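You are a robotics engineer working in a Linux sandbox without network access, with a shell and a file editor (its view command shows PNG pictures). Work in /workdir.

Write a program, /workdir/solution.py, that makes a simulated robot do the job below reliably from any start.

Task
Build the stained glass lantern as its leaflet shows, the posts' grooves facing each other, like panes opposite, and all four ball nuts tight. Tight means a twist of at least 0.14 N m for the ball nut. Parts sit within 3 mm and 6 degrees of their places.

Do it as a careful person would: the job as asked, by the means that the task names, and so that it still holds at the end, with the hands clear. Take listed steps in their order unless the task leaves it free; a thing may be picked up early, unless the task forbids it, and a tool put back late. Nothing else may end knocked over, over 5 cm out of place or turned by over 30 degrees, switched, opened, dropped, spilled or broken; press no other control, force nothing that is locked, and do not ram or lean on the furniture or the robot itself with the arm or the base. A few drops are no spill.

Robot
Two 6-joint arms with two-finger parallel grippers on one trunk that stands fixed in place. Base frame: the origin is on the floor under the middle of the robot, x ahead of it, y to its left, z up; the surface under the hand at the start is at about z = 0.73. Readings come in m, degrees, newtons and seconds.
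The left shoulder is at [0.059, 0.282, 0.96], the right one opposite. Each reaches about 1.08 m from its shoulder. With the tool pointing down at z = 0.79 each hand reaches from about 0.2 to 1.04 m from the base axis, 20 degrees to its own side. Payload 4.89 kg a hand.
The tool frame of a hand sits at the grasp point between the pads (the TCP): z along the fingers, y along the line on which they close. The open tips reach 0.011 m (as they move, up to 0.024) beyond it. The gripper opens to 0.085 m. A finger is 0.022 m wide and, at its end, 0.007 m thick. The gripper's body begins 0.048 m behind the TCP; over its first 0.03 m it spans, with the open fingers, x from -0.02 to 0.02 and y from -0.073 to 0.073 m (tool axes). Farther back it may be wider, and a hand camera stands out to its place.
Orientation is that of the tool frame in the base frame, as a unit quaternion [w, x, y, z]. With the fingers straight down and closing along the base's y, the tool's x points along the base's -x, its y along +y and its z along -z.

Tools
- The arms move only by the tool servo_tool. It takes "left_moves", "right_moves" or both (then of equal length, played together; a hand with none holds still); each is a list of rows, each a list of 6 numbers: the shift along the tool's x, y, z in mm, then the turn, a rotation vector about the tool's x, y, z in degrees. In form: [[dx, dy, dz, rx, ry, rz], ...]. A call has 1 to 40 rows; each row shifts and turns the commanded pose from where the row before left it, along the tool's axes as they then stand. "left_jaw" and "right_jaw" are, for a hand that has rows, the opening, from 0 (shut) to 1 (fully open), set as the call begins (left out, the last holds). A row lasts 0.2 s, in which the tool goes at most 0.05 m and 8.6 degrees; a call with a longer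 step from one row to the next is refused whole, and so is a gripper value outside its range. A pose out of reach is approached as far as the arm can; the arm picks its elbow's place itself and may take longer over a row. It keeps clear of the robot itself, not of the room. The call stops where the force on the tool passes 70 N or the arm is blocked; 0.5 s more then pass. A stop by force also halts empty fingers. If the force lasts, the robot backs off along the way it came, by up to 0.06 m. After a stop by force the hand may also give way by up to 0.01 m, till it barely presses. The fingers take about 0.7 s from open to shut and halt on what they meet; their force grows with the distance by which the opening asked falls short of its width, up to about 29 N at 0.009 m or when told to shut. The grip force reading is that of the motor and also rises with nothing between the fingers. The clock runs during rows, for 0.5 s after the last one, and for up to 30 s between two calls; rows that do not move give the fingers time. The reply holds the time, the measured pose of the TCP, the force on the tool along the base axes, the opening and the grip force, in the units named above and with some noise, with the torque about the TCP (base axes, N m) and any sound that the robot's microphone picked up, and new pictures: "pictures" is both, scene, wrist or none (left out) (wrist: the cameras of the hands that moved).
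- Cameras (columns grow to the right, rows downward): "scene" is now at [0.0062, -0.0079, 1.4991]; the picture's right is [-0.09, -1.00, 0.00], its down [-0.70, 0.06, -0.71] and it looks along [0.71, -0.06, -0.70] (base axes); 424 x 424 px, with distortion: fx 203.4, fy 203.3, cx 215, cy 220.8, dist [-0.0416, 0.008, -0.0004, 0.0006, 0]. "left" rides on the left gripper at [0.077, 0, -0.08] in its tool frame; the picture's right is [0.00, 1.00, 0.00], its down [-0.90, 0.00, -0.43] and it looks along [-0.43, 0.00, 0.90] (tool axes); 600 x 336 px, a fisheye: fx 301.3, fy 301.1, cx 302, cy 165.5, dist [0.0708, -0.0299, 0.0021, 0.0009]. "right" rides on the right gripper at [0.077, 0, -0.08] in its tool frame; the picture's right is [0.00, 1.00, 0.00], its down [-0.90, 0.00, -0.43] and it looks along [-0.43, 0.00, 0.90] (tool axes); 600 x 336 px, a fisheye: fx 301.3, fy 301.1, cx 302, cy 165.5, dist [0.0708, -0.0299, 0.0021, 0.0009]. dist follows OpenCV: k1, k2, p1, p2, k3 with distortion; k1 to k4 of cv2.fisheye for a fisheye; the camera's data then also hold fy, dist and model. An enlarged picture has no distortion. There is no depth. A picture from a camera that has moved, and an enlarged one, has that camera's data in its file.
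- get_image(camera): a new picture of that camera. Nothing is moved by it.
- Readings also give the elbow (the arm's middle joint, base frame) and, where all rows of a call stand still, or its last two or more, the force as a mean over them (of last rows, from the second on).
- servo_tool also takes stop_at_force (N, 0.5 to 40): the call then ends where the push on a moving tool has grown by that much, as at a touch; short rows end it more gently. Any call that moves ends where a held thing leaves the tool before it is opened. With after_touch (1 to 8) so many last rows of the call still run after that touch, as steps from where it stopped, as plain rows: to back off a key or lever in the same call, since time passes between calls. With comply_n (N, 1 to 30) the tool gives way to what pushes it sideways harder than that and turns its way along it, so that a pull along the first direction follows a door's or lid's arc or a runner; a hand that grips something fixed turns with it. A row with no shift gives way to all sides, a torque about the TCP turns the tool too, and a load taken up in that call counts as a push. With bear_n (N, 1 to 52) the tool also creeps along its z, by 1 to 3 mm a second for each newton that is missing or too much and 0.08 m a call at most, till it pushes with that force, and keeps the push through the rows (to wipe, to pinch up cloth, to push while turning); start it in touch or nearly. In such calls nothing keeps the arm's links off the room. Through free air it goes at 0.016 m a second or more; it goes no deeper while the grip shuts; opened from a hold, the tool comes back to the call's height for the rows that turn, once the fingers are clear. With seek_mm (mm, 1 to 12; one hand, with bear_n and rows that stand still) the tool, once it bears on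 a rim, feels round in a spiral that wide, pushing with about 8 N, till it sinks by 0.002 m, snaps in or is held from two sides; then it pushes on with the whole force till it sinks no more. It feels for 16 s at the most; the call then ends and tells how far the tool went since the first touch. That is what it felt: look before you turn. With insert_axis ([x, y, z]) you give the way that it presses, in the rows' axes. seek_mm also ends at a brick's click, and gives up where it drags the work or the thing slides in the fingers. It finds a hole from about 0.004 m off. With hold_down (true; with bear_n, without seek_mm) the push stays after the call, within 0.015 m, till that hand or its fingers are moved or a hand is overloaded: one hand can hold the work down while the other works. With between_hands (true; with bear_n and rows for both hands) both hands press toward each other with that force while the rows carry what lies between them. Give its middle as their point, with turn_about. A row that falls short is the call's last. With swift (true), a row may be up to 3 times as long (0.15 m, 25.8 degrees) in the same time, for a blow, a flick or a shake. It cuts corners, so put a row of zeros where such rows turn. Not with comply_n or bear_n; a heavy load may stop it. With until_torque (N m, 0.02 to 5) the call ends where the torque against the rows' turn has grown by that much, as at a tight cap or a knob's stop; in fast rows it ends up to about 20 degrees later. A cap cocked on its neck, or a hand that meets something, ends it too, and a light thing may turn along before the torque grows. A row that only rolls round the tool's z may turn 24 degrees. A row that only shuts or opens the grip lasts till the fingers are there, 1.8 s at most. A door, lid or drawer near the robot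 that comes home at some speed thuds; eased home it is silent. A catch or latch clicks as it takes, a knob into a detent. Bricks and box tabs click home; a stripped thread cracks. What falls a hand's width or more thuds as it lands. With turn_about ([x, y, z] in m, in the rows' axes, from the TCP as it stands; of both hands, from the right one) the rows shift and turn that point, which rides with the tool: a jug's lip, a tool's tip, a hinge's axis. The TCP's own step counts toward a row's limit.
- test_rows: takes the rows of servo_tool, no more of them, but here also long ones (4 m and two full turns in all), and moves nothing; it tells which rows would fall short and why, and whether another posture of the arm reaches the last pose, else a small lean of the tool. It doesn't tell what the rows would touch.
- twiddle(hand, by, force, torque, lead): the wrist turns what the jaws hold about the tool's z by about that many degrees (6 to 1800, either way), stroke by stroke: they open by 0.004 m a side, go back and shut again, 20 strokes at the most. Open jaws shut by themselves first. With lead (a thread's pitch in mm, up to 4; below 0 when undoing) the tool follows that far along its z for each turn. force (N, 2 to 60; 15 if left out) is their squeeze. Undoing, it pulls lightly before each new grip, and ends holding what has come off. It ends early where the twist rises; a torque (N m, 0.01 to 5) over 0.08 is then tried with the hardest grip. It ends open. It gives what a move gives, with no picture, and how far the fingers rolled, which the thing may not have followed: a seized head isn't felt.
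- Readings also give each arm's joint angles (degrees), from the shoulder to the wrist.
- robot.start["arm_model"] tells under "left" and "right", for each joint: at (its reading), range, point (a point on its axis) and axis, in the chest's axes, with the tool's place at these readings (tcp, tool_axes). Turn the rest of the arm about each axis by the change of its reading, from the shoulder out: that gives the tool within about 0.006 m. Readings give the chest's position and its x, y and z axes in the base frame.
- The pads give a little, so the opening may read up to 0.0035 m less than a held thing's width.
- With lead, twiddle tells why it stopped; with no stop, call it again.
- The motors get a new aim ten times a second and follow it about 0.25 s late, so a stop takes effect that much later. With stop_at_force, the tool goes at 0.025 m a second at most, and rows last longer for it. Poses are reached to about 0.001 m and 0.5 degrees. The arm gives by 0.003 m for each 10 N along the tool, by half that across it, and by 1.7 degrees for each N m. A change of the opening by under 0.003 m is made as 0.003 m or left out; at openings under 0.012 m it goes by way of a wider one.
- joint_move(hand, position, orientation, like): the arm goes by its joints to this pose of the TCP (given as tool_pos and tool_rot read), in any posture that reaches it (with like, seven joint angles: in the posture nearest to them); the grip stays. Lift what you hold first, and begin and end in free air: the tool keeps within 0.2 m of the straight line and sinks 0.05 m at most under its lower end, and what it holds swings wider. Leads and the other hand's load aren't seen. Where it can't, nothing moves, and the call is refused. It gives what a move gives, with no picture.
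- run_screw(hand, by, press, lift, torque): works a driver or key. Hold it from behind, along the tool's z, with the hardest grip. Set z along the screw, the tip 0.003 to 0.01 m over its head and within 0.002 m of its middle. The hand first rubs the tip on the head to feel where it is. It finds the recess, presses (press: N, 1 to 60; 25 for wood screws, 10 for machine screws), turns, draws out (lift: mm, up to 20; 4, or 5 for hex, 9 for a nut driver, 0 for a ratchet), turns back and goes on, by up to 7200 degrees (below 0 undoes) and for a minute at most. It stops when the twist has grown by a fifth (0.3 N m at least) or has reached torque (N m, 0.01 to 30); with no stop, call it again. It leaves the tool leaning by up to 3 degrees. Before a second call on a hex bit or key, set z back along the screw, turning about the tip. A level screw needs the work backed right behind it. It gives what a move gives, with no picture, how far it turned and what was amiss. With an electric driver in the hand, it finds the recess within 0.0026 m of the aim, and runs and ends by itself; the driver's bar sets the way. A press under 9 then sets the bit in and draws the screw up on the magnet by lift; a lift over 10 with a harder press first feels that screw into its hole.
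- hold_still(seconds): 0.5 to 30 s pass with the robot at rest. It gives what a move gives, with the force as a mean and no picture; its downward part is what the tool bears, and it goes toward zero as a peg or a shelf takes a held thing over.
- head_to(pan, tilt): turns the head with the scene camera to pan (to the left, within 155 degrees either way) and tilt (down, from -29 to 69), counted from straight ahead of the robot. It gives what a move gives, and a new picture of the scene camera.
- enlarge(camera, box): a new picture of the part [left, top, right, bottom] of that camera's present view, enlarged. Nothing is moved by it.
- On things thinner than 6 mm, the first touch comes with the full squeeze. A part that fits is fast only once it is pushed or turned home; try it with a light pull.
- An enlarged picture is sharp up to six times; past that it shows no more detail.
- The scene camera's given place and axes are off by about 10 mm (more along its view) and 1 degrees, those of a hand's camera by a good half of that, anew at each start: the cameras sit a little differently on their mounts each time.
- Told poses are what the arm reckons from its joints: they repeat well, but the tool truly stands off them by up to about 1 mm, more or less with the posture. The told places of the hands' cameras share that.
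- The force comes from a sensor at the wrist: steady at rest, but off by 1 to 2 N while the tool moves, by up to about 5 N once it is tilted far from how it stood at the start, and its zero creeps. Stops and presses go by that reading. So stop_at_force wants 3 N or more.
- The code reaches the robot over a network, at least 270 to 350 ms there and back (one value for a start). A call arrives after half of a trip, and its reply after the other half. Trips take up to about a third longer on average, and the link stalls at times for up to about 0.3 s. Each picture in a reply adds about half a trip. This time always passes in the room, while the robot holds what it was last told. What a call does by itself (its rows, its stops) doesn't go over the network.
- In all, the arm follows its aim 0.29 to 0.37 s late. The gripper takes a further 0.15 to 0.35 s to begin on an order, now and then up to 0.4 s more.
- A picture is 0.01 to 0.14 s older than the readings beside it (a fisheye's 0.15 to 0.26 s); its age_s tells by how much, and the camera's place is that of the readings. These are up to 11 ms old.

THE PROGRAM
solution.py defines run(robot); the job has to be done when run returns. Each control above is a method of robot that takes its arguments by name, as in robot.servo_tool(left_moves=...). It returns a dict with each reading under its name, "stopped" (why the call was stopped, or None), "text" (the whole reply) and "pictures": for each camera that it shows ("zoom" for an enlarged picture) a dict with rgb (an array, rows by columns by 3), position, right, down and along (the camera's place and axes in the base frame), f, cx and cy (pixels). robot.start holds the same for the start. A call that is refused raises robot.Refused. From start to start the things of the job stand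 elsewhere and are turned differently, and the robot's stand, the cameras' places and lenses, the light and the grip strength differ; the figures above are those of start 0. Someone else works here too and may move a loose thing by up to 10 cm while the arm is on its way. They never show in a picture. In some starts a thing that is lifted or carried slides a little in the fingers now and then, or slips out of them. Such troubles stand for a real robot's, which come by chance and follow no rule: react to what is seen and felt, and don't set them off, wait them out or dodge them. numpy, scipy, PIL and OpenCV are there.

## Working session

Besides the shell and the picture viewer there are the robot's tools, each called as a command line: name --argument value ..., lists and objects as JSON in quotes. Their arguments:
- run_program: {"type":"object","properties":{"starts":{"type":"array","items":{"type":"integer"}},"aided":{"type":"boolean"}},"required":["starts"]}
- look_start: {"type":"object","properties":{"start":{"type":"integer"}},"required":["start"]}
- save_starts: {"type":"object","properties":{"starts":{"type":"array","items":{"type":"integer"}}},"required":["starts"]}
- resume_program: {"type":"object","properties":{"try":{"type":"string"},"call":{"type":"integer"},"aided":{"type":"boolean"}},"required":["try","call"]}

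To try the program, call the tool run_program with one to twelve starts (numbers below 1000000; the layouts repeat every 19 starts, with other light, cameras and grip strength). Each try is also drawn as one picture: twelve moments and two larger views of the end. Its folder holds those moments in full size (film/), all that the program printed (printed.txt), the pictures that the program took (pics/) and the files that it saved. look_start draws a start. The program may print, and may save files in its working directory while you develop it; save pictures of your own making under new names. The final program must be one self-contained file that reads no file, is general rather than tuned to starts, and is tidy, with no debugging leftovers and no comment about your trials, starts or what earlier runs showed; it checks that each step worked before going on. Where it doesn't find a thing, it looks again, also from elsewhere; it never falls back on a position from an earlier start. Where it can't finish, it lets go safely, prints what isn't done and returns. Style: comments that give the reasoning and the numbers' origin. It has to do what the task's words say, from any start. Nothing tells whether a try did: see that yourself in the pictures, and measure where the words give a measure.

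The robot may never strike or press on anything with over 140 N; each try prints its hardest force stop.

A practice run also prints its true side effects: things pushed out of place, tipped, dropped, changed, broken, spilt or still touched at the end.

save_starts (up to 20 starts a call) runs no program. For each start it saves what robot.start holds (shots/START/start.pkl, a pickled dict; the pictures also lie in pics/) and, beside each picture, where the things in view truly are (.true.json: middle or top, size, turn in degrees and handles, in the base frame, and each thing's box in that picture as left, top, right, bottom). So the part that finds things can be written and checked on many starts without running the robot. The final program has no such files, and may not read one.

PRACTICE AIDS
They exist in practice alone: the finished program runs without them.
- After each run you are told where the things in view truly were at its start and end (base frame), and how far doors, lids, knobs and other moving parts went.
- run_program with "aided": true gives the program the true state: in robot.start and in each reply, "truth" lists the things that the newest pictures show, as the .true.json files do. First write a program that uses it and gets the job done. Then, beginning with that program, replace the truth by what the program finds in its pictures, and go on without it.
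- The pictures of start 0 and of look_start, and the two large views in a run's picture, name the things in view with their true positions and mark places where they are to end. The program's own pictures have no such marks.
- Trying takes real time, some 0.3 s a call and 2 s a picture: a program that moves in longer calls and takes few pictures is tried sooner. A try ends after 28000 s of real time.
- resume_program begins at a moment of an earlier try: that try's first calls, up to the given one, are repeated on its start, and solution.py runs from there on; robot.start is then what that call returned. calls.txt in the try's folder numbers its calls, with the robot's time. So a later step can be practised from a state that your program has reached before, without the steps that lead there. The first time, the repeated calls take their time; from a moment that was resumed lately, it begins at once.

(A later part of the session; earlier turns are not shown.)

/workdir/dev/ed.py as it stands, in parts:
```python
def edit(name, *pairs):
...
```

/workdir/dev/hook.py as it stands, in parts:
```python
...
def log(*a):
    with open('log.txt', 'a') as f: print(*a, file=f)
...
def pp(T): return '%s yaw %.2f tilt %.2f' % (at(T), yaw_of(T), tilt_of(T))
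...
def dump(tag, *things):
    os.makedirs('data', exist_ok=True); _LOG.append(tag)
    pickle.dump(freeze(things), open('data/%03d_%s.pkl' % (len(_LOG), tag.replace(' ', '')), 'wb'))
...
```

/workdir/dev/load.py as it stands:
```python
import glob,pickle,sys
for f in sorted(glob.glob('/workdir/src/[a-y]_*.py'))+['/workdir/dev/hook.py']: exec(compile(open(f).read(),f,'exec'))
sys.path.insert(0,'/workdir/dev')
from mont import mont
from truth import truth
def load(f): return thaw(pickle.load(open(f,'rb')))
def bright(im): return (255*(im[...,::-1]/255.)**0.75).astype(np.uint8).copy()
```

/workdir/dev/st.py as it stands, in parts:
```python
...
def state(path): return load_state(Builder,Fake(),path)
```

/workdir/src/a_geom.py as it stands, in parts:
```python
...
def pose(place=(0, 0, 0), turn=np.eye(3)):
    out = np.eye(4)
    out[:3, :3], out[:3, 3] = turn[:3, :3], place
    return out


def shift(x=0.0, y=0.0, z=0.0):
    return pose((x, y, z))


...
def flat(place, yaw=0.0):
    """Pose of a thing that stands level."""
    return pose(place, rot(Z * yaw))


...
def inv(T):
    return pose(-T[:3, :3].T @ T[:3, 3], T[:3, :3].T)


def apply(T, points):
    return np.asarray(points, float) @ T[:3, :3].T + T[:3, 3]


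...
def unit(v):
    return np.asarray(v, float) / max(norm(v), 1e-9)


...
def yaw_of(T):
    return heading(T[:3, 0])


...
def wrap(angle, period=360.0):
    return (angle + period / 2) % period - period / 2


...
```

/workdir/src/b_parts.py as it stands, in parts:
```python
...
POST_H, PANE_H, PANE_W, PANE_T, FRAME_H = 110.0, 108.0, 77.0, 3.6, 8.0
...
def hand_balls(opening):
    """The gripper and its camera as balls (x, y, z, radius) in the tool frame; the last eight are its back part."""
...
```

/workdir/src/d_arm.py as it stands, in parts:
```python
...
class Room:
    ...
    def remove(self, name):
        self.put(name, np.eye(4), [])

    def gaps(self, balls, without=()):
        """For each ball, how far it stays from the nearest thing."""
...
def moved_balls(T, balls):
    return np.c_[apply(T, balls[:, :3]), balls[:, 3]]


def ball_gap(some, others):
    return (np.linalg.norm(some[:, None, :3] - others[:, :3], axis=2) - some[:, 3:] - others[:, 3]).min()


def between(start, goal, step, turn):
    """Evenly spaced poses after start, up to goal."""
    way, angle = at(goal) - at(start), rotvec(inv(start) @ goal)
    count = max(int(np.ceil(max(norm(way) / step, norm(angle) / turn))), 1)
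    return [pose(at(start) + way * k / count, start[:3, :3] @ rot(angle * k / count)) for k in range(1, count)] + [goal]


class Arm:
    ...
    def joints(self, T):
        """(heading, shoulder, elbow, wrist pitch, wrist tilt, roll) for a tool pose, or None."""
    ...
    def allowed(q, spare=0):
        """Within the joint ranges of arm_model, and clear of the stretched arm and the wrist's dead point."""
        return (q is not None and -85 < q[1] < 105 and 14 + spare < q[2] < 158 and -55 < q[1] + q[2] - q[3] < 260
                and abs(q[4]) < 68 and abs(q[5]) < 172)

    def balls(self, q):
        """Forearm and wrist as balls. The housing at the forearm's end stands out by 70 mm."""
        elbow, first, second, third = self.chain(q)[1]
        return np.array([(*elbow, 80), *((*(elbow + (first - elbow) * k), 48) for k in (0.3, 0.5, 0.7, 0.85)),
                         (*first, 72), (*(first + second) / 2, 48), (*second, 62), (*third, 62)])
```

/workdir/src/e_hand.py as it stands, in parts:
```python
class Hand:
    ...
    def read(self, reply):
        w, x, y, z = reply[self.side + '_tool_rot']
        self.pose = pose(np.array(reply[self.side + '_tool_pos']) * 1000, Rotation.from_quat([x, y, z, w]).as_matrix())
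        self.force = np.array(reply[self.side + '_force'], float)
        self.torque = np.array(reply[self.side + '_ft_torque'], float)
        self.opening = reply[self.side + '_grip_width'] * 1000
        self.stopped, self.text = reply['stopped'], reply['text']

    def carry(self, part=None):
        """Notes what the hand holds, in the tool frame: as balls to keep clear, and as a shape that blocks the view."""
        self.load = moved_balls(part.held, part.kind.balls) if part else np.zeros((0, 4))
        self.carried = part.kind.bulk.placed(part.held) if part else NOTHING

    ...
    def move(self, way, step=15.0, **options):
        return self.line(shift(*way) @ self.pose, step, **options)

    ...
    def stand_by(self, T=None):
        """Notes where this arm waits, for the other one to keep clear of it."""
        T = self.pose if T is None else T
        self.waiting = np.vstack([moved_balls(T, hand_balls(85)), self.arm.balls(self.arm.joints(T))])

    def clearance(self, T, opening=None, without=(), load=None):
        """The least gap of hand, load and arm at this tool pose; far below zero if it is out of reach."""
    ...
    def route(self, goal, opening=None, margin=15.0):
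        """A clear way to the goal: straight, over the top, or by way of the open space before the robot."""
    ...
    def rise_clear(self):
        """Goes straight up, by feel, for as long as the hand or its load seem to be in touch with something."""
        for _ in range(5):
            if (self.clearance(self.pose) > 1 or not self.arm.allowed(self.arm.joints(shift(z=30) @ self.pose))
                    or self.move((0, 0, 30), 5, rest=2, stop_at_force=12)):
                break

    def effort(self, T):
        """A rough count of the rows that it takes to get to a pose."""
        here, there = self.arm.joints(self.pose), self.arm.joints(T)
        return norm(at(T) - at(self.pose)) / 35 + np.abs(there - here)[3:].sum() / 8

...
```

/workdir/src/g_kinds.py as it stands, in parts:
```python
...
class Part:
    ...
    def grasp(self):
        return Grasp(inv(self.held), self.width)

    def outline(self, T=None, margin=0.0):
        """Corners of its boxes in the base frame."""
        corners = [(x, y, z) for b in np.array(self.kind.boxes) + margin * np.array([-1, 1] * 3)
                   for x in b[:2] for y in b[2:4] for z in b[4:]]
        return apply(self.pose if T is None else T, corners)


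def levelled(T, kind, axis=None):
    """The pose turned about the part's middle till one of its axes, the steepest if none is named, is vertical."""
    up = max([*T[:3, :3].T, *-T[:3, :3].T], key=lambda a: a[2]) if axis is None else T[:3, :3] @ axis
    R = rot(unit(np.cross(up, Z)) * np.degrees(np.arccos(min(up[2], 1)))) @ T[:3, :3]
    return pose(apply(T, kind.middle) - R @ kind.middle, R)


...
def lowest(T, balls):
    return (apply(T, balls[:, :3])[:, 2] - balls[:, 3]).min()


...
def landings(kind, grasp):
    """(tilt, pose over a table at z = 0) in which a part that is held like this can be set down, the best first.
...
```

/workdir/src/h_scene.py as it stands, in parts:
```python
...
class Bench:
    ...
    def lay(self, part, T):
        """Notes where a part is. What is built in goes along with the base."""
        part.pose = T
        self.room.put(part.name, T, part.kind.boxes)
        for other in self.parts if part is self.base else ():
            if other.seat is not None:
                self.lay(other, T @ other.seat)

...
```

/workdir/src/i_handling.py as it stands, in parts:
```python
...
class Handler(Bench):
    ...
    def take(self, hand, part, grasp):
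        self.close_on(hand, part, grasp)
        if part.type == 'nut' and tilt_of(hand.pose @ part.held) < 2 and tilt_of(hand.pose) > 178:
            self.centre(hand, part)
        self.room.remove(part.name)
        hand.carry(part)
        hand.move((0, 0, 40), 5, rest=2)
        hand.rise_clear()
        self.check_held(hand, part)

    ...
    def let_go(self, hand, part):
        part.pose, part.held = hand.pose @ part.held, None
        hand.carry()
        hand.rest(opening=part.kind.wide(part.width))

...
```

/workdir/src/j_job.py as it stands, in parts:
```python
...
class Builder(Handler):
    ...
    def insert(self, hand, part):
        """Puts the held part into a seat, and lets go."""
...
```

```bash
cd /workdir; cat src/d_arm.py; cat dev/hook.py dev/st.py dev/res.sh dev/build.sh
```

```text
# ---------------------------------------------------------------- room and arm

class Trouble(Exception):
    """A step did not work; the text says why."""


class Lost(Trouble):
    """What a hand held has left its fingers."""


class Blind(Trouble):
    """A hand has no place from which to look at something."""


class Room:
    """What the arms must keep clear of, as named lists of boxes (pose of the middle, half sizes)."""

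    def __init__(self):
        self.things, self.lists = {}, {}
        self.put_table(TABLE)
        self.put('trunk', np.eye(4), [(-165, 165, -520, 520, 580, 820), (-110, 50, -70, 70, 800, 1600)])

    def put(self, name, T, boxes):
        """Boxes are (x0, x1, y0, y1, z0, z1) in the frame T."""
        self.things[name] = [(T @ shift(*np.reshape(b, (3, 2)).mean(1)), np.ptp(np.reshape(b, (3, 2)), axis=1) / 2)
                             for b in boxes]
        self.lists = {}

    def put_table(self, height):
        self.put('table', np.eye(4), [(-300, 1700, -1500, 1500, 500, height)])

    def remove(self, name):
        self.put(name, np.eye(4), [])

    def gaps(self, balls, without=()):
        """For each ball, how far it stays from the nearest thing."""
        if without not in self.lists:
            boxes = [b for name, part in self.things.items() for b in part if name not in without]
            self.lists[without] = np.array([b[0] for b in boxes]), np.array([b[1] for b in boxes])
        poses, halves = self.lists[without]
        out = np.abs((balls[None, :, :3] - poses[:, None, :3, 3]) @ poses[:, :3, :3]) - halves[:, None]
        return (np.linalg.norm(np.maximum(out, 0), axis=2) + np.minimum(out.max(2), 0)).min(0) - balls[:, 3]


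def hand_pose(place, yaw, pitch=0.0):
    """Fingers down. At yaw 0 the camera is on the robot's side; pitch above 0 raises the camera."""
    return pose(place, rot(Z * yaw) @ rot(Y * (180 + pitch)))


def moved_balls(T, balls):
    return np.c_[apply(T, balls[:, :3]), balls[:, 3]]


def ball_gap(some, others):
    return (np.linalg.norm(some[:, None, :3] - others[:, :3], axis=2) - some[:, 3:] - others[:, 3]).min()


def between(start, goal, step, turn):
    """Evenly spaced poses after start, up to goal."""
    way, angle = at(goal) - at(start), rotvec(inv(start) @ goal)
    count = max(int(np.ceil(max(norm(way) / step, norm(angle) / turn))), 1)
    return [pose(at(start) + way * k / count, start[:3, :3] @ rot(angle * k / count)) for k in range(1, count)] + [goal]


class Arm:
    """The kinematics of one arm in its usual, elbow-up posture. The lengths are those of arm_model."""
    UPPER, FORE, SIDE, WRIST, HAND = 425.0, 392.0, 133.3, 100.0, 242.0

    def __init__(self, side, start):
        self.sign = 1 if side == 'right' else -1
        self.foot = (np.array(start['chest position']) + start['arm_model'][side]['point'][0]) * 1000

    def joints(self, T):
        """(heading, shoulder, elbow, wrist pitch, wrist tilt, roll) for a tool pose, or None."""
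        z = T[:3, 2]
        wrist = at(T) - self.HAND * z - self.foot
        radius = np.hypot(wrist[0], wrist[1])
        if radius < self.SIDE + 60:
            return None
        turn = heading(wrist) - self.sign * np.degrees(np.arcsin(self.SIDE / radius))
        R = rot(Z * turn)
        across = R[:, 1]
        link = unit(np.cross(z, across))
        end = (wrist - self.WRIST * link) @ R
        cosine = (end[0] ** 2 + end[2] ** 2 - self.UPPER ** 2 - self.FORE ** 2) / (2 * self.UPPER * self.FORE)
        if abs(cosine) > 1:
            return None
        elbow = np.arccos(cosine)
        shoulder = np.arctan2(end[0], end[2]) - np.arctan2(self.FORE * np.sin(elbow), self.UPPER + self.FORE * cosine)
        pitch, tilt = np.arctan2(-link[2], link @ R[:, 0]), np.arcsin(np.clip(z @ across, -1, 1))
        roll = np.arctan2(np.cross(-link, T[:3, 0]) @ z, -link @ T[:3, 0])
        return np.r_[turn, np.degrees([shoulder, elbow, pitch, tilt, roll])]

    def chain(self, q):
        """Tool pose, and the places of the elbow and the three wrist joints."""
        R = rot(Z * q[0])
        elbow = self.foot + R @ rot(Y * q[1]) @ Z * self.UPPER
        first = elbow + R @ rot(Y * (q[1] + q[2])) @ Z * self.FORE
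        second = first + R[:, 1] * self.sign * self.SIDE
        R = R @ rot(Y * q[3])
        third = second + R[:, 0] * self.WRIST
        R = R @ rot(X * q[4]) @ rot(Y * 180) @ rot(Z * q[5])
        return pose(third + R[:, 2] * self.HAND, R), np.array([elbow, first, second, third])

    @staticmethod
    def allowed(q, spare=0):
        """Within the joint ranges of arm_model, and clear of the stretched arm and the wrist's dead point."""
        return (q is not None and -85 < q[1] < 105 and 14 + spare < q[2] < 158 and -55 < q[1] + q[2] - q[3] < 260
                and abs(q[4]) < 68 and abs(q[5]) < 172)

    def balls(self, q):
        """Forearm and wrist as balls. The housing at the forearm's end stands out by 70 mm."""
        elbow, first, second, third = self.chain(q)[1]
        return np.array([(*elbow, 80), *((*(elbow + (first - elbow) * k), 48) for k in (0.3, 0.5, 0.7, 0.85)),
                         (*first, 72), (*(first + second) / 2, 48), (*second, 62), (*third, 62)])



# ================================================================ development only
import pickle, os, time as _time, sys
np.set_printoptions(precision=2, suppress=True, linewidth=170)
_N = [0]; _LOG = []
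def log(*a):
    with open('log.txt', 'a') as f: print(*a, file=f)
def overlay(pic, shape):
    im = (255 * (pic.rgb[..., ::-1] / 255.) ** 0.75).astype(np.uint8).copy()
    uv = edge_points(pic, (shape + pic.cover()).placed(inv(pic.camera)), 5)[3]
    for u, v in uv: cv2.circle(im, (int(round(u * 8)), int(round(v * 8))), 6, (255, 0, 255), -1, cv2.LINE_AA, 3)
    return im
def show(tag, pictures, shape):
    os.makedirs('ov', exist_ok=True)
    for p in pictures:
        cv2.imwrite('ov/%03d_%s.jpg' % (_N[0], tag.replace(' ', '')), overlay(p, shape), [cv2.IMWRITE_JPEG_QUALITY, 88]); _N[0] += 1
def pp(T): return '%s yaw %.2f tilt %.2f' % (at(T), yaw_of(T), tilt_of(T))
class HandStub:
    def __init__(s, h): s.mount, s.wood, s.side, s.table = h.mount, h.wood, h.side, h.table
def _getstate(p):
    d = dict(p.__dict__); d.pop('logs'); d['rgb'] = cv2.imencode('.jpg', p.rgb, [cv2.IMWRITE_JPEG_QUALITY, 98, cv2.IMWRITE_JPEG_SAMPLING_FACTOR, cv2.IMWRITE_JPEG_SAMPLING_FACTOR_444])[1]; d['hand'] = HandStub(p.hand); return d
def _setstate(p, d):
    p.plain = False; p.__dict__.update(d); p.rgb = cv2.imdecode(p.rgb, 1); p.logs = np.log(cv2.GaussianBlur(p.rgb.astype(np.float32), (0, 0), 0.8) + 25)
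def freeze(o):
    """plain data, so that it can be loaded outside of this module"""
    if isinstance(o, Picture): d = _getstate(o); d['hand'] = d['hand'].__dict__; d['own'] = o.own.__dict__; return ('Picture', d)
    if isinstance(o, Shape): return ('Shape', o.__dict__)
    if isinstance(o, Part): return ('Part', {k: v for k, v in o.__dict__.items() if k != 'kind'})
    if isinstance(o, (list, tuple)): return ('list', [freeze(x) for x in o])
    return ('raw', o)
def thaw(t):
    k, d = t
    if k == 'Picture':
        p = Picture.__new__(Picture); h = HandStub.__new__(HandStub); h.__dict__.update(d['hand']); _setstate(p, dict(d, hand=h, own=Shape(**d['own']) if 'own' in d else finger_cover(d['opening']))); return p
    if k == 'Shape': return Shape(**d)
    if k == 'Part': p = Part(d['type'], d['name']); p.__dict__.update(d); return p
    return [thaw(x) for x in d] if k == 'list' else d
def dump(tag, *things):
    os.makedirs('data', exist_ok=True); _LOG.append(tag)
    pickle.dump(freeze(things), open('data/%03d_%s.pkl' % (len(_LOG), tag.replace(' ', '')), 'wb'))
def _wrap_measure(name):
    f = globals()[name]
    def g(part, pictures, others, *room):
        dump('m_' + part.name, part, pictures, others, *[r.things for r in room]); t = _time.time()
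        T, q = f(part, pictures, others, *room)
        log('measure', part.name, pp(T), 'q %.2f' % q, 'moved', at(T) - at(part.pose), '%.1fs' % (_time.time() - t)); show(part.name, pictures, part.kind.shape.placed(T))
        return T, q
    globals()[name] = g
def install():
    for n in ('measure_small', 'measure_post', 'measure_pane'): _wrap_measure(n)
    f0 = fit
    def g(pictures, scene, spread, reaches, start=None, spacing=5):
        x, q = f0(pictures, scene, spread, reaches, start, spacing)
        if len(spread) >= 12: log('calib', x, q); dump('calib', pictures, _B[0].base.pose)
        return x, q
    globals()['fit'] = g
    sp0 = Bench.spot
    def spot(self, part, view, lift=0):
        r = sp0(self, part, view, lift)
        if part.astray:
            log(' spot', part.name, r and pp(part.pose)); dump('spot_' + part.name, part, view.pictures, view.xs, view.ys, view.free)
            os.makedirs('ov', exist_ok=True)
            for p, fr in zip(view.pictures, view.free):
                im = overlay(p, part.kind.shape.placed(part.pose)) if r else p.rgb[..., ::-1].copy(); im[fr == 0] //= 2
                cv2.imwrite('ov/%03d_spot.jpg' % _N[0], im); _N[0] += 1
        return r
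    Bench.spot = spot
    s0 = Bench.scan
    def scan(self, *a):
        P = s0(self, *a); dump('scan', P); return P
    Bench.scan = scan
    i0 = Bench.__init__
    def init(self, robot): i0(self, robot); _B.append(self)
    Bench.__init__ = init
_B = []
def F(h): return 'F %s T %s open %.1f %s' % (h.force, h.torque * 1000, h.opening, h.stopped or '')
def install2():
    f0 = follow
    def g(part, picture, guess, spread, axes=None, others=None):
        T, q = f0(part, picture, guess, spread, axes, others)
        if axes is None:
            log(' follow', part.name, 'q %.2f' % q, at(T) - at(guess), rotvec(T @ inv(guess))); show('f_' + part.name, [picture], part.kind.shape.placed(T))
            dump('f_' + part.name, part, picture, guess, others)
        return T, q
    globals()['follow'] = g
    m0 = measure_held
    def mh(part, picture):
        dump('h_' + part.name, part, picture)
        H, q = m0(part, picture)
        log(' held', part.name, 'q %.2f' % q, at(H) - at(part.held), rotvec(H @ inv(part.held)), 'open %.1f' % picture.hand.opening); show('h_' + part.name, [picture], part.kind.shape.placed(picture.tool @ H))
        return H, q
    globals()['measure_held'] = mh
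    p0 = fit_pose
    def fp(pictures, shape, guess, *a, **k):
        T, q = p0(pictures, shape, guess, *a, **k)
        if _B and guess is _B[0].base.pose:
            log(' lantern', 'q %.2f' % q, at(T) - at(guess), rotvec(T @ inv(guess))); show('lantern', pictures, shape.placed(T)); dump('lantern', pictures, shape, guess)
        return T, q
    globals()['fit_pose'] = fp
    def trace(cls, name, fmt):
        f = getattr(cls, name)
        def g(self, *a, **k):
            try: r = f(self, *a, **k)
            except Trouble as t: log('!!', name, t); raise
            log(' ' + name, '#%d' % _C[0], fmt(self, r, *a)); return r
        setattr(cls, name, g)
    def off(b, h, p, s): D = inv(b.base.pose @ s) @ h.pose @ p.held; return '%s %s %s' % (at(D), rotvec(D), F(h))
    trace(Builder, 'sink', lambda b, r, h, p, s, z, *a: ('to %.1f ' % z + off(b, h, p, s)).split('stopped')[0] + ('' if r else 'STOP'))
    trace(Builder, 'aim', lambda b, r, h, p, s: off(b, h, p, s))
    trace(Handler, 'close_on', lambda b, r, h, p, G: '%s tool %s held %s %s' % (p.name, pp(h.pose), at(p.held) - at(inv(G.pose)), F(h)))
    trace(Handler, 'shove', lambda b, r, h, p: '%s %s %s' % (r, pp(p.pose), F(h)))
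    trace(Handler, 'lower', lambda b, r, h, p, T: '%s tool %s' % (pp(p.pose), pp(T)))
_C = [0]
class Counted:
    def __init__(s, r): s.r = r; s.start = r.start; s.Refused = r.Refused
    def __getattr__(s, n):
        f = getattr(s.r, n)
        def g(**k): _C[0] += 1; return f(**k)
        return g
def save_state(b, tag):
    os.makedirs('state', exist_ok=True)
    st = dict(calls=_C[0], things=b.room.things, active=b.active.side, parts=[freeze(p) for p in b.parts], pictures=freeze(b.overview.pictures),
              hands={h.side: {k: getattr(h, k) for k in ('mount', 'wood', 'table', 'slips', 'waiting', 'lens')} for h in (b.left, b.right)})
    pickle.dump(st, open('state/%s.pkl' % tag.replace(' ', ''), 'wb')); log('== state', tag, 'call', _C[0])
def load_state(cls, robot, path):
    st = pickle.load(open(path, 'rb')); s0 = pickle.load(open('/workdir/shots/%d/start.pkl' % (int(path.split('_start')[1].split('/')[0]) % 19), 'rb'))
    now = robot.start; robot.start = dict(s0, **{k: v for k, v in now.items() if k != 'pictures'}); b = cls(robot); _C[0] = st['calls']
    b.room.things, b.room.lists, b.active = st['things'], {}, getattr(b, st['active'])
    for p, f in zip(b.parts, st['parts']): p.__dict__.update(f[1])
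    for h in (b.left, b.right): h.__dict__.update(st['hands'][h.side]); h.waiting = h.__dict__.get('parked', h.waiting)
    P = thaw(st['pictures'])
    for p in P: p.hand = getattr(b, p.hand.side)
    b.overview = Overview(P); W = b.room.things['walls']; b.back = W[0][0][0, 3] - W[0][1][0] + 3; b.side = W[1][0][1, 3] + W[1][1][1] - 3; b.front = room_limits(b.overview)[0]
    return b
_ml0 = measure_leaning
def measure_leaning(part, pictures, near, room, others):
    if _B: dump('lean_' + part.name, part, pictures, near, room.things, others)
    T, q = _ml0(part, pictures, near, room, others)
    if _B and q: show('lean_' + part.name, pictures, part.kind.shape.placed(T))
    return T, q
exec(open('/workdir/dev/load.py').read())
class Fake:
    Refused=Exception
    def __init__(s): s.start=pickle.load(open('/workdir/shots/0/start.pkl','rb'))
def state(path): return load_state(Builder,Fake(),path)
#!/bin/bash
# usage: res.sh run_folder state_tag [extra code]  -> builds a resuming solution.py, prints the call number
cd /workdir
{ sed '/^def run/,$d' dev/t6.py; echo "def run(robot):"; echo "    install(); install2(); b=load_state(Builder,Counted(robot),'/workdir/runs/$1/state/$2.pkl')"; [ -n "$3" ] && echo "    $3"; echo "    finish(b)"; } > dev/_res.py
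dev/build.sh dev/hook.py dev/_res.py
python3 -c "import pickle; print('call', pickle.load(open('runs/$1/state/$2.pkl','rb'))['calls'])"
#!/bin/bash
# usage: build.sh [extra files]  -> solution.py
cd /workdir; cat src/[a-y]_*.py "$@" > solution.py
```

```bash
cd /workdir; for s in 100 104 102; do echo == $s; cat runs/027_start$s/printed.txt | head -30; grep -n "EXPERIMENT\|TROUBLE\|== state\|close_on\|lower" runs/027_start$s/log.txt | tail -14 | cut -c1-220; done
```

```text
== 100
post 4: dropped for a test
pane 4: dropped for a test
frame: dropped for a test
frame: the left hand has no clear way
frame: the left hand has no clear way
frame: the left hand has no clear way
frame: the left hand has no clear way
frame: the left hand has no clear way
frame: the left hand has no clear way
Stopped: the frame could not be built in.
While leaving: the left hand has no clear way.
Not built in: frame, nut 1, nut 2, nut 3, nut 4, roof.
259: close_on #656 frame tool [767.6 -40.5 830.9] yaw -52.77 tilt 152.15 held [-0.5   0.    1.94] F [1.5 0.  4.8] T [-100.  400. -110.] open 30.0 
261:!! lower the left hand has no clear way
262:TROUBLE frame the left hand has no clear way [767.9 -40.5 868.4] yaw -52.57 tilt 152.30
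264:!! lower the left hand has no clear way
265:TROUBLE frame the left hand has no clear way [767.9 -40.5 868.4] yaw -52.57 tilt 152.30
267:!! lower the left hand has no clear way
268:TROUBLE frame the left hand has no clear way [767.9 -40.5 868.4] yaw -52.57 tilt 152.30
270:!! lower the left hand has no clear way
271:TROUBLE frame the left hand has no clear way [767.9 -40.5 868.4] yaw -52.57 tilt 152.30
273:!! lower the left hand has no clear way
274:TROUBLE frame the left hand has no clear way [767.9 -40.5 868.4] yaw -52.57 tilt 152.30
276:!! lower the left hand has no clear way
277:TROUBLE frame the left hand has no clear way [767.9 -40.5 868.4] yaw -52.57 tilt 152.30
278:!! lower the left hand has no clear way
== 104
dish: the dish is no longer where it was
post 4: dropped for a test
pane 4: dropped for a test
pane 4: the left hand has no clear way
pane 4: the left hand has no clear way
pane 4: the left hand has no clear way
pane 4: the left hand has no clear way
pane 4: the left hand has no clear way
pane 4: the left hand has no clear way
Stopped: the pane 4 could not be built in.
While leaving: the left hand has no clear way.
Not built in: pane 4, frame, nut 1, nut 2, nut 3, nut 4, roof.
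190:== state pane 2 call 508
195: close_on #522 pane 3 tool [626.6 146.8 844.3] yaw 162.87 tilt 178.04 held [-0.76  0.    0.47] F [-0.1 -1.1  2.2] T [100.  10.  50.] open 4.3 
207:== state pane 3 call 547
212: close_on #556 pane 4 tool [614.3 101.1 843.3] yaw 162.75 tilt 179.64 held [ 0.54  0.   -0.19] F [ 0.1 -0.9  1.6] T [50. 60. 40.] open 4.3 
214:EXPERIMENT drop pane 4 [587.94 -32.86 913.12] yaw -4.47 tilt 0.16
215:TROUBLE pane 4 dropped for a test [ 588.7  -32.6 1016.8] yaw 175.53 tilt 179.84
231: close_on #616 pane 4 tool [549.2 -30.9 902.6] yaw 173.46 tilt 176.55 held [ 0.09  0.   -0.04] F [-0.1 -0.7  1.9] T [130.  10.  50.] open 4.3 
234: lower #626 [245.17  32.96 788.61] yaw -6.85 tilt 111.85 tool [255.    40.34 793.88] yaw -140.00 tilt 130.00
235:TROUBLE pane 4 the left hand has no clear way [278.3  14.2 819.6] yaw -139.93 tilt 130.06
237:TROUBLE pane 4 the left hand has no clear way [278.3  14.2 819.6] yaw -139.93 tilt 130.06
239:TROUBLE pane 4 the left hand has no clear way [278.3  14.2 819.6] yaw -139.93 tilt 130.06
241:TROUBLE pane 4 the left hand has no clear way [278.3  14.2 819.6] yaw -139.93 tilt 130.06
243:TROUBLE pane 4 the left hand has no clear way [278.3  14.2 819.6] yaw -139.93 tilt 130.06
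245:TROUBLE pane 4 the left hand has no clear way [278.3  14.2 819.6] yaw -139.93 tilt 130.06
== 102
dish: dropped for a test
dish: neither hand can get at the dish
dish: neither hand can get at the dish
dish: neither hand can get at the dish
dish: neither hand can get at the dish
dish: neither hand can get at the dish
dish: neither hand can get at the dish
Stopped: the dish could not be built in.
Not built in: dish, light, post 1, post 2, post 3, post 4, pane 1, pane 2, pane 3, pane 4, frame, nut 1, nut 2, nut 3, nut 4, roof.
3:== state survey call 45
9: close_on #55 base tool [641.8 -17.7 857.8] yaw 95.43 tilt 179.84 held [ 0.09  0.   -0.44] F [-0.8 -0.1  0.3] T [-10. -30.  10.] open 6.7 
17: close_on #72 base tool [618.5 -17.9 858.3] yaw 104.86 tilt 179.89 held [0.11 0.   0.07] F [-1.6 -0.3  0.7] T [40. 60. 40.] open 6.7 
24: close_on #93 dish tool [ 459.8 -370.6  759.6] yaw 149.82 tilt 166.00 held [-0.08  0.   -0.21] F [-0.6 -0.4  0.2] T [ 40. -80.  20.] open 46.0 
26: lower #100 [359.33 -39.54 735.61] yaw 59.83 tilt 0.55 tool [362.04 -37.58 755.77] yaw -150.19 tilt 159.52
30: close_on #109 dish tool [359.5 -39.7 757.5] yaw 122.67 tilt 179.49 held [0.17 0.   0.78] F [ 0.1 -0.3  0.8] T [60. 20. 40.] open 46.0 
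32:EXPERIMENT drop dish [622.87 -15.45 915.74] yaw 6.09 tilt 0.22
33:TROUBLE dish dropped for a test [622.5 -14.7 942. ] yaw 126.00 tilt 179.89
41:TROUBLE dish neither hand can get at the dish [665.4  -3.5 910.1] yaw 90.65 tilt 178.06
47:TROUBLE dish neither hand can get at the dish [671.4  -8.1 909.9] yaw -89.84 tilt 177.48
53:TROUBLE dish neither hand can get at the dish [671.   -7.2 910.9] yaw -90.33 tilt 177.89
59:TROUBLE dish neither hand can get at the dish [670.8  -7.9 910.5] yaw -90.16 tilt 178.13
65:TROUBLE dish neither hand can get at the dish [665.8  -4.7 910.6] yaw 90.33 tilt 178.13
71:TROUBLE dish neither hand can get at the dish [670.8  -7.7 910. ] yaw -90.33 tilt 177.80
```

```bash
cd /workdir; ls runs/027_start100/state runs/027_start104/state runs/027_start102/state; cat > dev/q21.py <<'E'
exec(open('/workdir/dev/st.py').read())
def detail(h,T,opening=None):
    q=h.arm.joints(T); own=moved_balls(T,hand_balls(round(h.opening if opening is None else opening))); load=moved_balls(T,h.load); links=h.arm.balls(q)
    out={}
    for n in h.room.things:
        if h.room.things[n]:
            w=tuple(k for k in h.room.things if k!=n)
            g=(h.room.gaps(own,w).min(), h.room.gaps(load,w).min() if len(load) else 99, h.room.gaps(links,w).min()-10)
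            if min(g)<25: out[n]=np.round(g,1)
    print(pp(T),'q',q,h.arm.allowed(q),'cl %.1f'%h.clearance(T),out,'self %.1f'%ball_gap(np.vstack([own[-8:],load]),links[:6]),'other %.1f'%(ball_gap(np.vstack([own[-8:],load,links]),h.other.waiting)-25))
b=state('runs/027_start104/state/pane3.pkl'); h=b.left
import re
txt=open('runs/027_start104/calls.txt').read().split('\n'); print(txt[-5:])
E
python dev/q21.py; tail -5 runs/027_start100/calls.txt | cut -c1-300; ls runs/027_start104 runs/027_start104/film
```

```text
runs/027_start100/state:
dish.pkl
light.pkl
pane1.pkl
pane2.pkl
pane3.pkl
pane4.pkl
post1.pkl
post2.pkl
post3.pkl
post4.pkl
survey.pkl

runs/027_start102/state:
survey.pkl

runs/027_start104/state:
dish.pkl
light.pkl
pane1.pkl
pane2.pkl
pane3.pkl
post1.pkl
post2.pkl
post3.pkl
post4.pkl
survey.pkl
['623 1375.2 s servo_tool', '624 1379.3 s servo_tool', '625 1381.3 s servo_tool', '626 1383.3 s servo_tool', '']
658 1543.5 s enlarge
659 1576.1 s servo_tool
660 1578.2 s servo_tool
661 1580.1 s servo_tool
662 1587.6 s servo_tool
runs/027_start104:
calls.txt
data
film
film.png
log.txt
ov
pics
printed.txt
solution.py
state

runs/027_start104/film:
00_0s.png
01_45s.png
02_87s.png
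03_152s.png
04_218s.png
05_305s.png
06_474s.png
07_657s.png
08_859s.png
09_1008s.png
10_1183s.png
11_1383s.png
```

```bash
cd /workdir; cat >> dev/q21.py <<'E'
def Tpose(p,yaw,tilt,f):
    pass
import json
for s in (104,100):
    fs=sorted(glob.glob('runs/027_start%d/data/*_h_*'%s)); part,pic=load(fs[-1]); print(fs[-1],pp(pic.tool),pp(pic.tool@part.held))
    b=state('runs/027_start%d/state/pane%d.pkl'%(s,3 if s==104 else 4)); h=b.left; h.pose=pic.tool; h.opening=pic.opening if hasattr(pic,'opening') else part.width
    P=[p for p in b.parts if p.name==part.name][0]; P.__dict__.update({k:v for k,v in part.__dict__.items() if k!='kind'}); b.room.remove(P.name); h.carry(P)
    b.right.pose=b.right.parking; b.right.stand_by()
    detail(h,h.pose)
    for z in (10,30,60,100): detail(h,shift(z=z)@h.pose)
    print('route park', h.route(h.parking) is not None)
    import pickle; pickle.dump((s,pic.tool),open('/tmp/t%d.pkl'%s,'wb'))
E
python dev/q21.py
```

```text
['623 1375.2 s servo_tool', '624 1379.3 s servo_tool', '625 1381.3 s servo_tool', '626 1383.3 s servo_tool', '']
runs/027_start104/data/122_h_pane4.pkl [549.8  -19.32 951.  ] yaw 173.42 tilt 176.52 [536.78 -17.66 948.57] yaw -11.44 tilt 125.46
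[549.8  -19.32 951.  ] yaw 173.42 tilt 176.52 q [-31.37  26.46  85.3    1.52   3.13 -24.83] True cl 7.7 {'base': array([ 50.4,  11.9, 243.3]), 'post 1': array([ 81.7,   7.7, 264.6]), 'pane 2': array([ 86.3,   8.8, 266.5]), 'pane 3': array([ 69.1,  13.3, 262.7])} self 58.2 other 227.3
[549.8  -19.32 961.  ] yaw 173.42 tilt 176.52 q [-31.37  25.97  84.48   1.52   3.13 -24.83] True cl 9.0 {'base': array([ 59.9,  12.5, 253.2]), 'post 1': array([ 90. ,   9. , 274.4]), 'pane 2': array([ 94.2,  14.1, 276.3]), 'pane 3': array([ 78.9,  14.9, 272.6])} self 58.2 other 228.0
[549.8  -19.32 981.  ] yaw 173.42 tilt 176.52 q [-31.37  25.09  82.71   1.52   3.13 -24.83] True cl 18.2 {'base': array([ 79.3,  18.2, 273. ])} self 58.2 other 229.7
[ 549.8   -19.32 1011.  ] yaw 173.42 tilt 176.52 q [-31.37  23.97  79.79   1.52   3.13 -24.83] True cl 39.7 {} self 58.2 other 227.3
[ 549.8   -19.32 1051.  ] yaw 173.42 tilt 176.52 q [-31.37  22.92  75.35   1.52   3.13 -24.83] True cl 58.2 {} self 58.2 other 225.0
route park True
runs/027_start100/data/142_h_frame.pkl [767.69 -40.24 868.26] yaw -52.64 tilt 152.29 [725.07 -67.53 869.  ] yaw 37.30 tilt 69.75
[767.69 -40.24 868.26] yaw -52.64 tilt 152.29 q [ -17.53   66.76   25.67   16.72  -22.43 -141.53] True cl 2.7 {'base': array([ 18.3,  10.6, 163.6]), 'pane 2': array([ 28.6,  18. , 207.9]), 'post 2': array([ 11.2,   2.7, 195.6]), 'pane 3': array([ 14. ,  19.1, 184.8])} self 73.4 other 421.2
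[767.69 -40.24 878.26] yaw -52.64 tilt 152.29 q [ -17.53   66.66   24.4    16.72  -22.43 -141.53] True cl 2.7 {'base': array([ 18.3,  10.6, 173.4]), 'pane 2': array([ 29.4,  18. , 215.8]), 'post 2': array([ 12.2,   2.7, 203.9]), 'pane 3': array([ 15.6,  19.1, 193.5])} self 73.4 other 417.1
[767.69 -40.24 898.26] yaw -52.64 tilt 152.29 q [ -17.53   66.71   21.37   16.72  -22.43 -141.53] True cl 4.7 {'base': array([ 21.4,  10.6, 192.2]), 'pane 2': array([ 39.1,  19.2, 232.2]), 'post 2': array([ 26.8,   4.7, 220.8]), 'pane 3': array([ 29.9,  19.1, 211.2])} self 73.4 other 409.1
[767.69 -40.24 928.26] yaw -52.64 tilt 152.29 q [ -17.53   67.77   14.85   16.72  -22.43 -141.53] True cl 13.4 {'base': array([ 41.8,  15. , 218.9]), 'post 2': array([ 54.2,  13.4, 246.7])} self 73.4 other 397.4Traceback (most recent call last):
  File "/workdir/dev/q21.py", line 23, in <module>
    for z in (10,30,60,100): detail(h,shift(z=z)@h.pose)
                             ~~~~~~^^^^^^^^^^^^^^^^^^^^^
  File "/workdir/dev/q21.py", line 3, in detail
    q=h.arm.joints(T); own=moved_balls(T,hand_balls(round(h.opening if opening is None else opening))); load=moved_balls(T,h.load); links=h.arm.balls(q)
                                                                                                                                          ~~~~~~~~~~~^^^
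  File "/workdir/src/d_arm.py", line 114, in balls
    elbow, first, second, third = self.chain(q)[1]
                                  ~~~~~~~~~~^^^
  File "/workdir/src/d_arm.py", line 97, in chain
    R = rot(Z * q[0])
                ~^^^
TypeError: 'NoneType' object is not subscriptable
```

View /workdir/runs/027_start104/film/11_1383s.png

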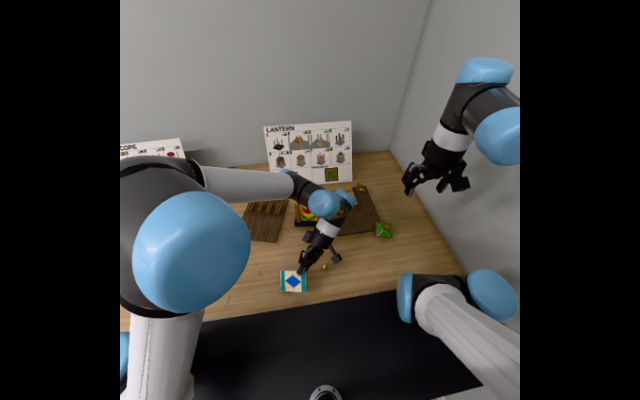

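```bash
cd /workdir; cat > dev/q21.py <<'E'
exec(open('/workdir/dev/st.py').read())
def detail(h,T,opening=None):
    q=h.arm.joints(T)
    if q is None: return print('unreachable')
    own=moved_balls(T,hand_balls(round(h.opening if opening is None else opening))); load=moved_balls(T,h.load); links=h.arm.balls(q)
    out={}
    for n in h.room.things:
        if h.room.things[n]:
            w=tuple(k for k in h.room.things if k!=n)
            g=(h.room.gaps(own,w).min(), h.room.gaps(load,w).min() if len(load) else 99, h.room.gaps(links,w).min()-10)
            if min(g)<25: out[n]=np.round(g,1)
    print(pp(T),'q',q,h.arm.allowed(q),'cl %.1f'%h.clearance(T,opening),out,'self %.1f'%ball_gap(np.vstack([own[-8:],load]),links[:6]),'other %.1f'%(ball_gap(np.vstack([own[-8:],load,links]),h.other.waiting)-25))
def setup(s,tag):
    fs=sorted(glob.glob('runs/027_start%d/data/*_h_*'%s)); part,pic=load(fs[-1])
    b=state('runs/027_start%d/state/%s.pkl'%(s,tag)); h=b.left; h.pose=pic.tool; h.opening=part.width
    P=[p for p in b.parts if p.name==part.name][0]; P.__dict__.update({k:v for k,v in part.__dict__.items() if k!='kind'}); b.room.remove(P.name); h.carry(P)
    b.right.pose=b.right.parking; b.right.stand_by(); return b,h,P
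if __name__=='__main__':
    b,h,P=setup(104,'pane3')
    tilt,L=next(landings(P.kind,P.grasp())); T0=L@P.grasp().pose
    T=min((flat((0,0,0),y)@T0 for y in range(0,360,20)),key=lambda T:abs(wrap(yaw_of(T)+140))); T=pose((255,40.3,793.9),T)
    P.pose=T@P.held; print(pp(P.pose), 'outline in tool', apply(inv(T),P.outline()).round()); P.held=None; h.carry(); h.opening=18; b.lay(P,P.pose); h.pose=T@shift(z=-45)
    for o in (18,85):
        for z in (0,30,60): detail(h,shift(z=z)@h.pose,o)
    print(h.route(h.parking,85) is not None)
E
python dev/q21.py
```

```text
[243.74  33.3  792.33] yaw -7.07 tilt 111.90 outline in tool [[ 35.   2.  34.]
 [-52.   2.  96.]
 [ 35.  -2.  34.]
 [-52.  -2.  96.]
 [ -9.   2. -29.]
 [-97.   2.  34.]
 [ -9.  -2. -29.]
 [-97.  -2.  34.]]
[277.16  13.89 822.83] yaw -140.00 tilt 130.00 q [-46.5   37.29  91.08  49.95   2.68 -87.75] True cl 7.0 {'pane 4': array([  7. ,  99. , 186.3])} self 58.4 other 114.5
[277.16  13.89 852.83] yaw -140.00 tilt 130.00 q [-46.5   34.87  89.95  49.95   2.68 -87.75] True cl 12.8 {'pane 4': array([ 12.8,  99. , 206.3])} self 58.4 other 104.4
[277.16  13.89 882.83] yaw -140.00 tilt 130.00 q [-46.5   32.67  88.5   49.95   2.68 -87.75] True cl 41.9 {} self 58.4 other 92.7
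[277.16  13.89 822.83] yaw -140.00 tilt 130.00 q [-46.5   37.29  91.08  49.95   2.68 -87.75] True cl 34.1 {} self 58.4 other 114.5
[277.16  13.89 852.83] yaw -140.00 tilt 130.00 q [-46.5   34.87  89.95  49.95   2.68 -87.75] True cl 30.6 {} self 58.4 other 104.4
[277.16  13.89 882.83] yaw -140.00 tilt 130.00 q [-46.5   32.67  88.5   49.95   2.68 -87.75] True cl 44.1 {} self 58.4 other 92.7
False
```

```bash
cd /workdir; python - <<'E'
import sys; sys.path.insert(0,'dev'); from ed import edit
edit('e', ('    def rise_clear(self):','    def effort('), '''    def get_clear(self):
        """Goes straight up, by feel, for as long as the hand or its load seem to be in touch with something.
        Where that leaves no way into the open, it goes on in steps toward more room."""
        for _ in range(5):
            if (self.clearance(self.pose) > 1 or not self.arm.allowed(self.arm.joints(shift(z=30) @ self.pose))
                    or self.move((0, 0, 30), 5, rest=2, stop_at_force=12)):
                break
        for _ in range(8):
            room = self.clearance(self.pose)
            if room > 40 or self.route(self.parking):
                break
            steps = [shift(*20 * unit(way)) @ self.pose for way in product((-1, 0, 1), (-1, 0, 1), (0, 1, 2)) if any(way)]
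            steps = [T for T in steps if all(self.clearance(U) > min(room, 5) - 1 for U in between(self.pose, T, 7, 7))]
            log(' back out', room, len(steps))
            if not steps or self.line(max(steps, key=lambda T: self.clearance(T) + 0.1 * T[2, 3]), 5, rest=2, stop_at_force=12):
                break

''')
edit('i', '''        self.let_go(hand, part)
        hand.line(hand.pose @ shift(z=-45), 10)

    def note_landing(self, hand, part, tilt):
        if tilt <= part.kind.rocks:
            part.pose = pose((*apply(part.pose, part.kind.middle)[:2], hand.table), levelled(part.pose, part.kind, Z))
''','''        self.let_go(hand, part)
        hand.line(hand.pose @ shift(z=-70 if part.width == PANE_T else -45), 10)

    def note_landing(self, hand, part, tilt):
        """Notes how a part comes to rest that was let go at this tilt."""
        if tilt <= part.kind.rocks:
            part.pose = pose((*apply(part.pose, part.kind.middle)[:2], hand.table), levelled(part.pose, part.kind, Z))
        elif part.type == 'pane':
            T = levelled(part.pose, part.kind, Y * np.sign(part.pose[2, 1]))
            part.pose = shift(z=hand.table - lowest(T, part.kind.balls)) @ T
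''')
E
sed -i 's/rise_clear/get_clear/g' src/*.py; grep -n "def unit" -A3 src/a_geom.py; cat > dev/q22.py <<'E'
import sys; sys.argv=['x']; __name__='m'
exec(open('/workdir/dev/q21.py').read())
b,h,P=setup(100,'pane4')
def line(T,*a,**k): h.pose=T; detail(h,T)
h.line=line
import time; t=time.time(); h.get_clear(); print(h.route(h.parking) is not None, time.time()-t)
E
python dev/q22.py; rm -f log.txt
```

```text
67:def unit(v):
68-    return np.asarray(v, float) / max(norm(v), 1e-9)
69-
70-
[775.86 -48.41 884.59] yaw -52.64 tilt 152.29 q [ -17.88   71.2    14.37   16.58  -22.52 -141.89] True cl 12.7 {'base': array([ 22.8,  21.7, 179.8]), 'post 2': array([ 18.5,  12.7, 210.5])} self 73.5 other 417.8
[767.69 -56.57 900.92] yaw -52.64 tilt 152.29 q [ -18.54   69.9    14.67   16.32  -22.71 -142.58] True cl 14.0 {'base': array([ 16.4,  22.9, 193.6]), 'post 2': array([ 26.8,  14. , 218.6])} self 73.6 other 401.4
[759.53 -64.74 917.25] yaw -52.64 tilt 152.29 q [ -19.22   68.85   14.45   16.05  -22.9  -143.28] True cl 17.9 {'base': array([ 24.8,  20.5, 205.9]), 'post 2': array([ 36. ,  17.9, 227.8])} self 73.7 other 385.1
True 0.963031530380249
```

```bash
cd /workdir; sed -n 25,50p runs/027_start102/log.txt | cut -c1-200; grep -n "^DISH\|^RING\|^ROD_AT\|^PLATE\|^BASE\|^HOLLOW\|^LIGHT" -A1 src/b_parts.py; sed -n '/^def tip_z/,$p' src/b_parts.py
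```

```text
 held dish q 0.91 [-0.1   0.04 -0.14] [-0.31 -0.25 -0.18] open 46.0
 lower #100 [359.33 -39.54 735.61] yaw 59.83 tilt 0.55 tool [362.04 -37.58 755.77] yaw -150.19 tilt 159.52
measure dish [359.12 -39.7  730.61] yaw 2.33 tilt 0.07 q 1.02 moved [-0.19 -0.11 -0.85] 0.7s
 follow dish q 0.84 [-0.04 -0.25  0.4 ] [-0.34 -0.1   0.39]
 short 0.7 (46.2, 0, 4) False
 close_on #109 dish tool [359.5 -39.7 757.5] yaw 122.67 tilt 179.49 held [0.17 0.   0.78] F [ 0.1 -0.3  0.8] T [60. 20. 40.] open 46.0 
 held dish q 0.85 [-0.14 -0.   -0.12] [ 0.14  0.23 -0.09] open 46.0
EXPERIMENT drop dish [622.87 -15.45 915.74] yaw 6.09 tilt 0.22
TROUBLE dish dropped for a test [622.5 -14.7 942. ] yaw 126.00 tilt 179.89
##### dish
 spot dish False
 spot dish [669.79  -4.93 758.35] yaw 0.00 tilt 0.00
measure dish [668.33  -6.47 755.44] yaw -2.16 tilt 4.52 q 0.77 moved [-1.46 -1.54 -2.91] 0.5s
 shove #123 False [668.33  -6.47 755.44] yaw -2.16 tilt 4.52 F [ 0.1 -0.6  0.6] T [70. 10. 30.] open 85.3 
measure dish [669.24  -7.11 745.86] yaw 0.85 tilt 8.49 q 0.61 moved [ 0.91 -0.64 -9.59] 0.4s
 shove #128 False [669.24  -7.11 745.86] yaw 0.85 tilt 8.49 F [0.  0.2 0. ] T [-30.  10.  10.] open 85.3 
TROUBLE dish neither hand can get at the dish [665.4  -3.5 910.1] yaw 90.65 tilt 178.06
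##### dish
measure dish [667.98  -6.51 755.65] yaw -2.98 tilt 6.33 q 0.90 moved [-1.26  0.6   9.79] 0.5s
 shove #133 False [667.98  -6.51 755.65] yaw -2.98 tilt 6.33 F [ 0.1 -0.2 -0.3] T [10. 20. 30.] open 85.3 
measure dish [668.19  -6.27 755.29] yaw 1.08 tilt 4.73 q 0.89 moved [ 0.21  0.23 -0.36] 0.4s
 shove #138 False [668.19  -6.27 755.29] yaw 1.08 tilt 4.73 F [0.7 0.2 0.6] T [-20. 110.  10.] open 85.3 
TROUBLE dish neither hand can get at the dish [671.4  -8.1 909.9] yaw -89.84 tilt 177.48
##### dish
measure dish [667.9   -6.44 756.07] yaw 0.51 tilt 4.81 q 0.95 moved [-0.29 -0.17  0.79] 0.5s
 shove #143 False [667.9   -6.44 756.07] yaw 0.51 tilt 4.81 F [-0.4 -0.7  0.3] T [ 90. -40.  40.] open 85.3 
9:PLATE, RING = 22.0, 2.7         # top of the base plate, and height of the ring on it
10:ROD_AT, ROD_TOP = 45.05, 150.0
11-POST_H, PANE_H, PANE_W, PANE_T, FRAME_H = 110.0, 108.0, 77.0, 3.6, 8.0
--
22:BASE = (lathe([(65.85, 1.7), (65.85, PLATE - 1.7), (0, PLATE - 1.7)], 4) + join(RODS)
23-        + lathe([(27.45, PLATE + RING), (23.45, PLATE + RING)]))
24:DISH = lathe([(0, 0), (23.1, 0), (23.1, 11.3), (20.05, 11.3), (20.05, 2.2), (0, 2.2)])
25:HOLLOW = lathe([(20.05, 11.3)])
26:LIGHT = lathe([(0, 0), (19.1, 0), (19.1, 14.5), (0, 14.5)])
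27-NUT = lathe([(2.6, 0), (10.05, 0), (10.05, 12.1), (7, 12.1), (3.9, 15), (5.8, 17), (6.55, 21.2),
def tip_z(opening):
    """How far the finger tips reach beyond the TCP: they swing on links 57.5 mm long."""
    return np.sqrt(57.5 ** 2 - (opening / 2 - 5.7) ** 2) - 33.6


def finger_cover(opening):
    """What the fingers and their links hide from the camera."""
    t, half = tip_z(opening), opening / 2
    return join(box(-x, x, s * (half + near), s * (half + far), t - back, t - front).blind()
                for s in (-1, 1) for x, near, far, front, back in
                [(11.6, 0.2, 7.5, -0.3, 38), (8, 7, 19, 8, 38), (20, 0, 36, 37, 70), (20, -half, 40, 72, 90)])


@lru_cache(None)
def hand_balls(opening):
    """The gripper and its camera as balls (x, y, z, radius) in the tool frame; the last eight are its back part."""
    t, half = tip_z(opening), opening / 2
    knuckle = np.array([55 + 0.083 * opening, -64 - 0.27 * opening])
    side = [(x, half + 3.5, t - 3.5 - 6 * k, 3.5) for x in (-7.5, -2.5, 2.5, 7.5) for k in range(6)]
    side += [(x, half + y, t - 0.5, 0.5) for x in (-10, 10) for y in (0.5, 6.5)]
    side += [(0, half + 9.5, t - 16, 7.5), (0, half + 11, t - 27, 8.5)]
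    for x in (-9, 9):
        for k in np.linspace(0, 1, 4):
            side.append((x, *((1 - k) * np.array([half + 10, t - 45]) + k * np.array([15, -77])), 10.5))
            side.append((x, *((1 - k) * np.array([half + 23, t - 50]) + k * knuckle), 10.5))
    side = np.array(side + [(0, 26, -88, 22), (-38, 8, -102, 20)])
    back = [(0, 0, -85, 22), (55, 0, -107, 13)] + [(83, y, -93, 20) for y in (-14, 0, 14)]
    return np.vstack([side, side * [1, -1, 1, 1], back, [(0, 0, z, 41) for z in (-125, -160, -195)]])
```

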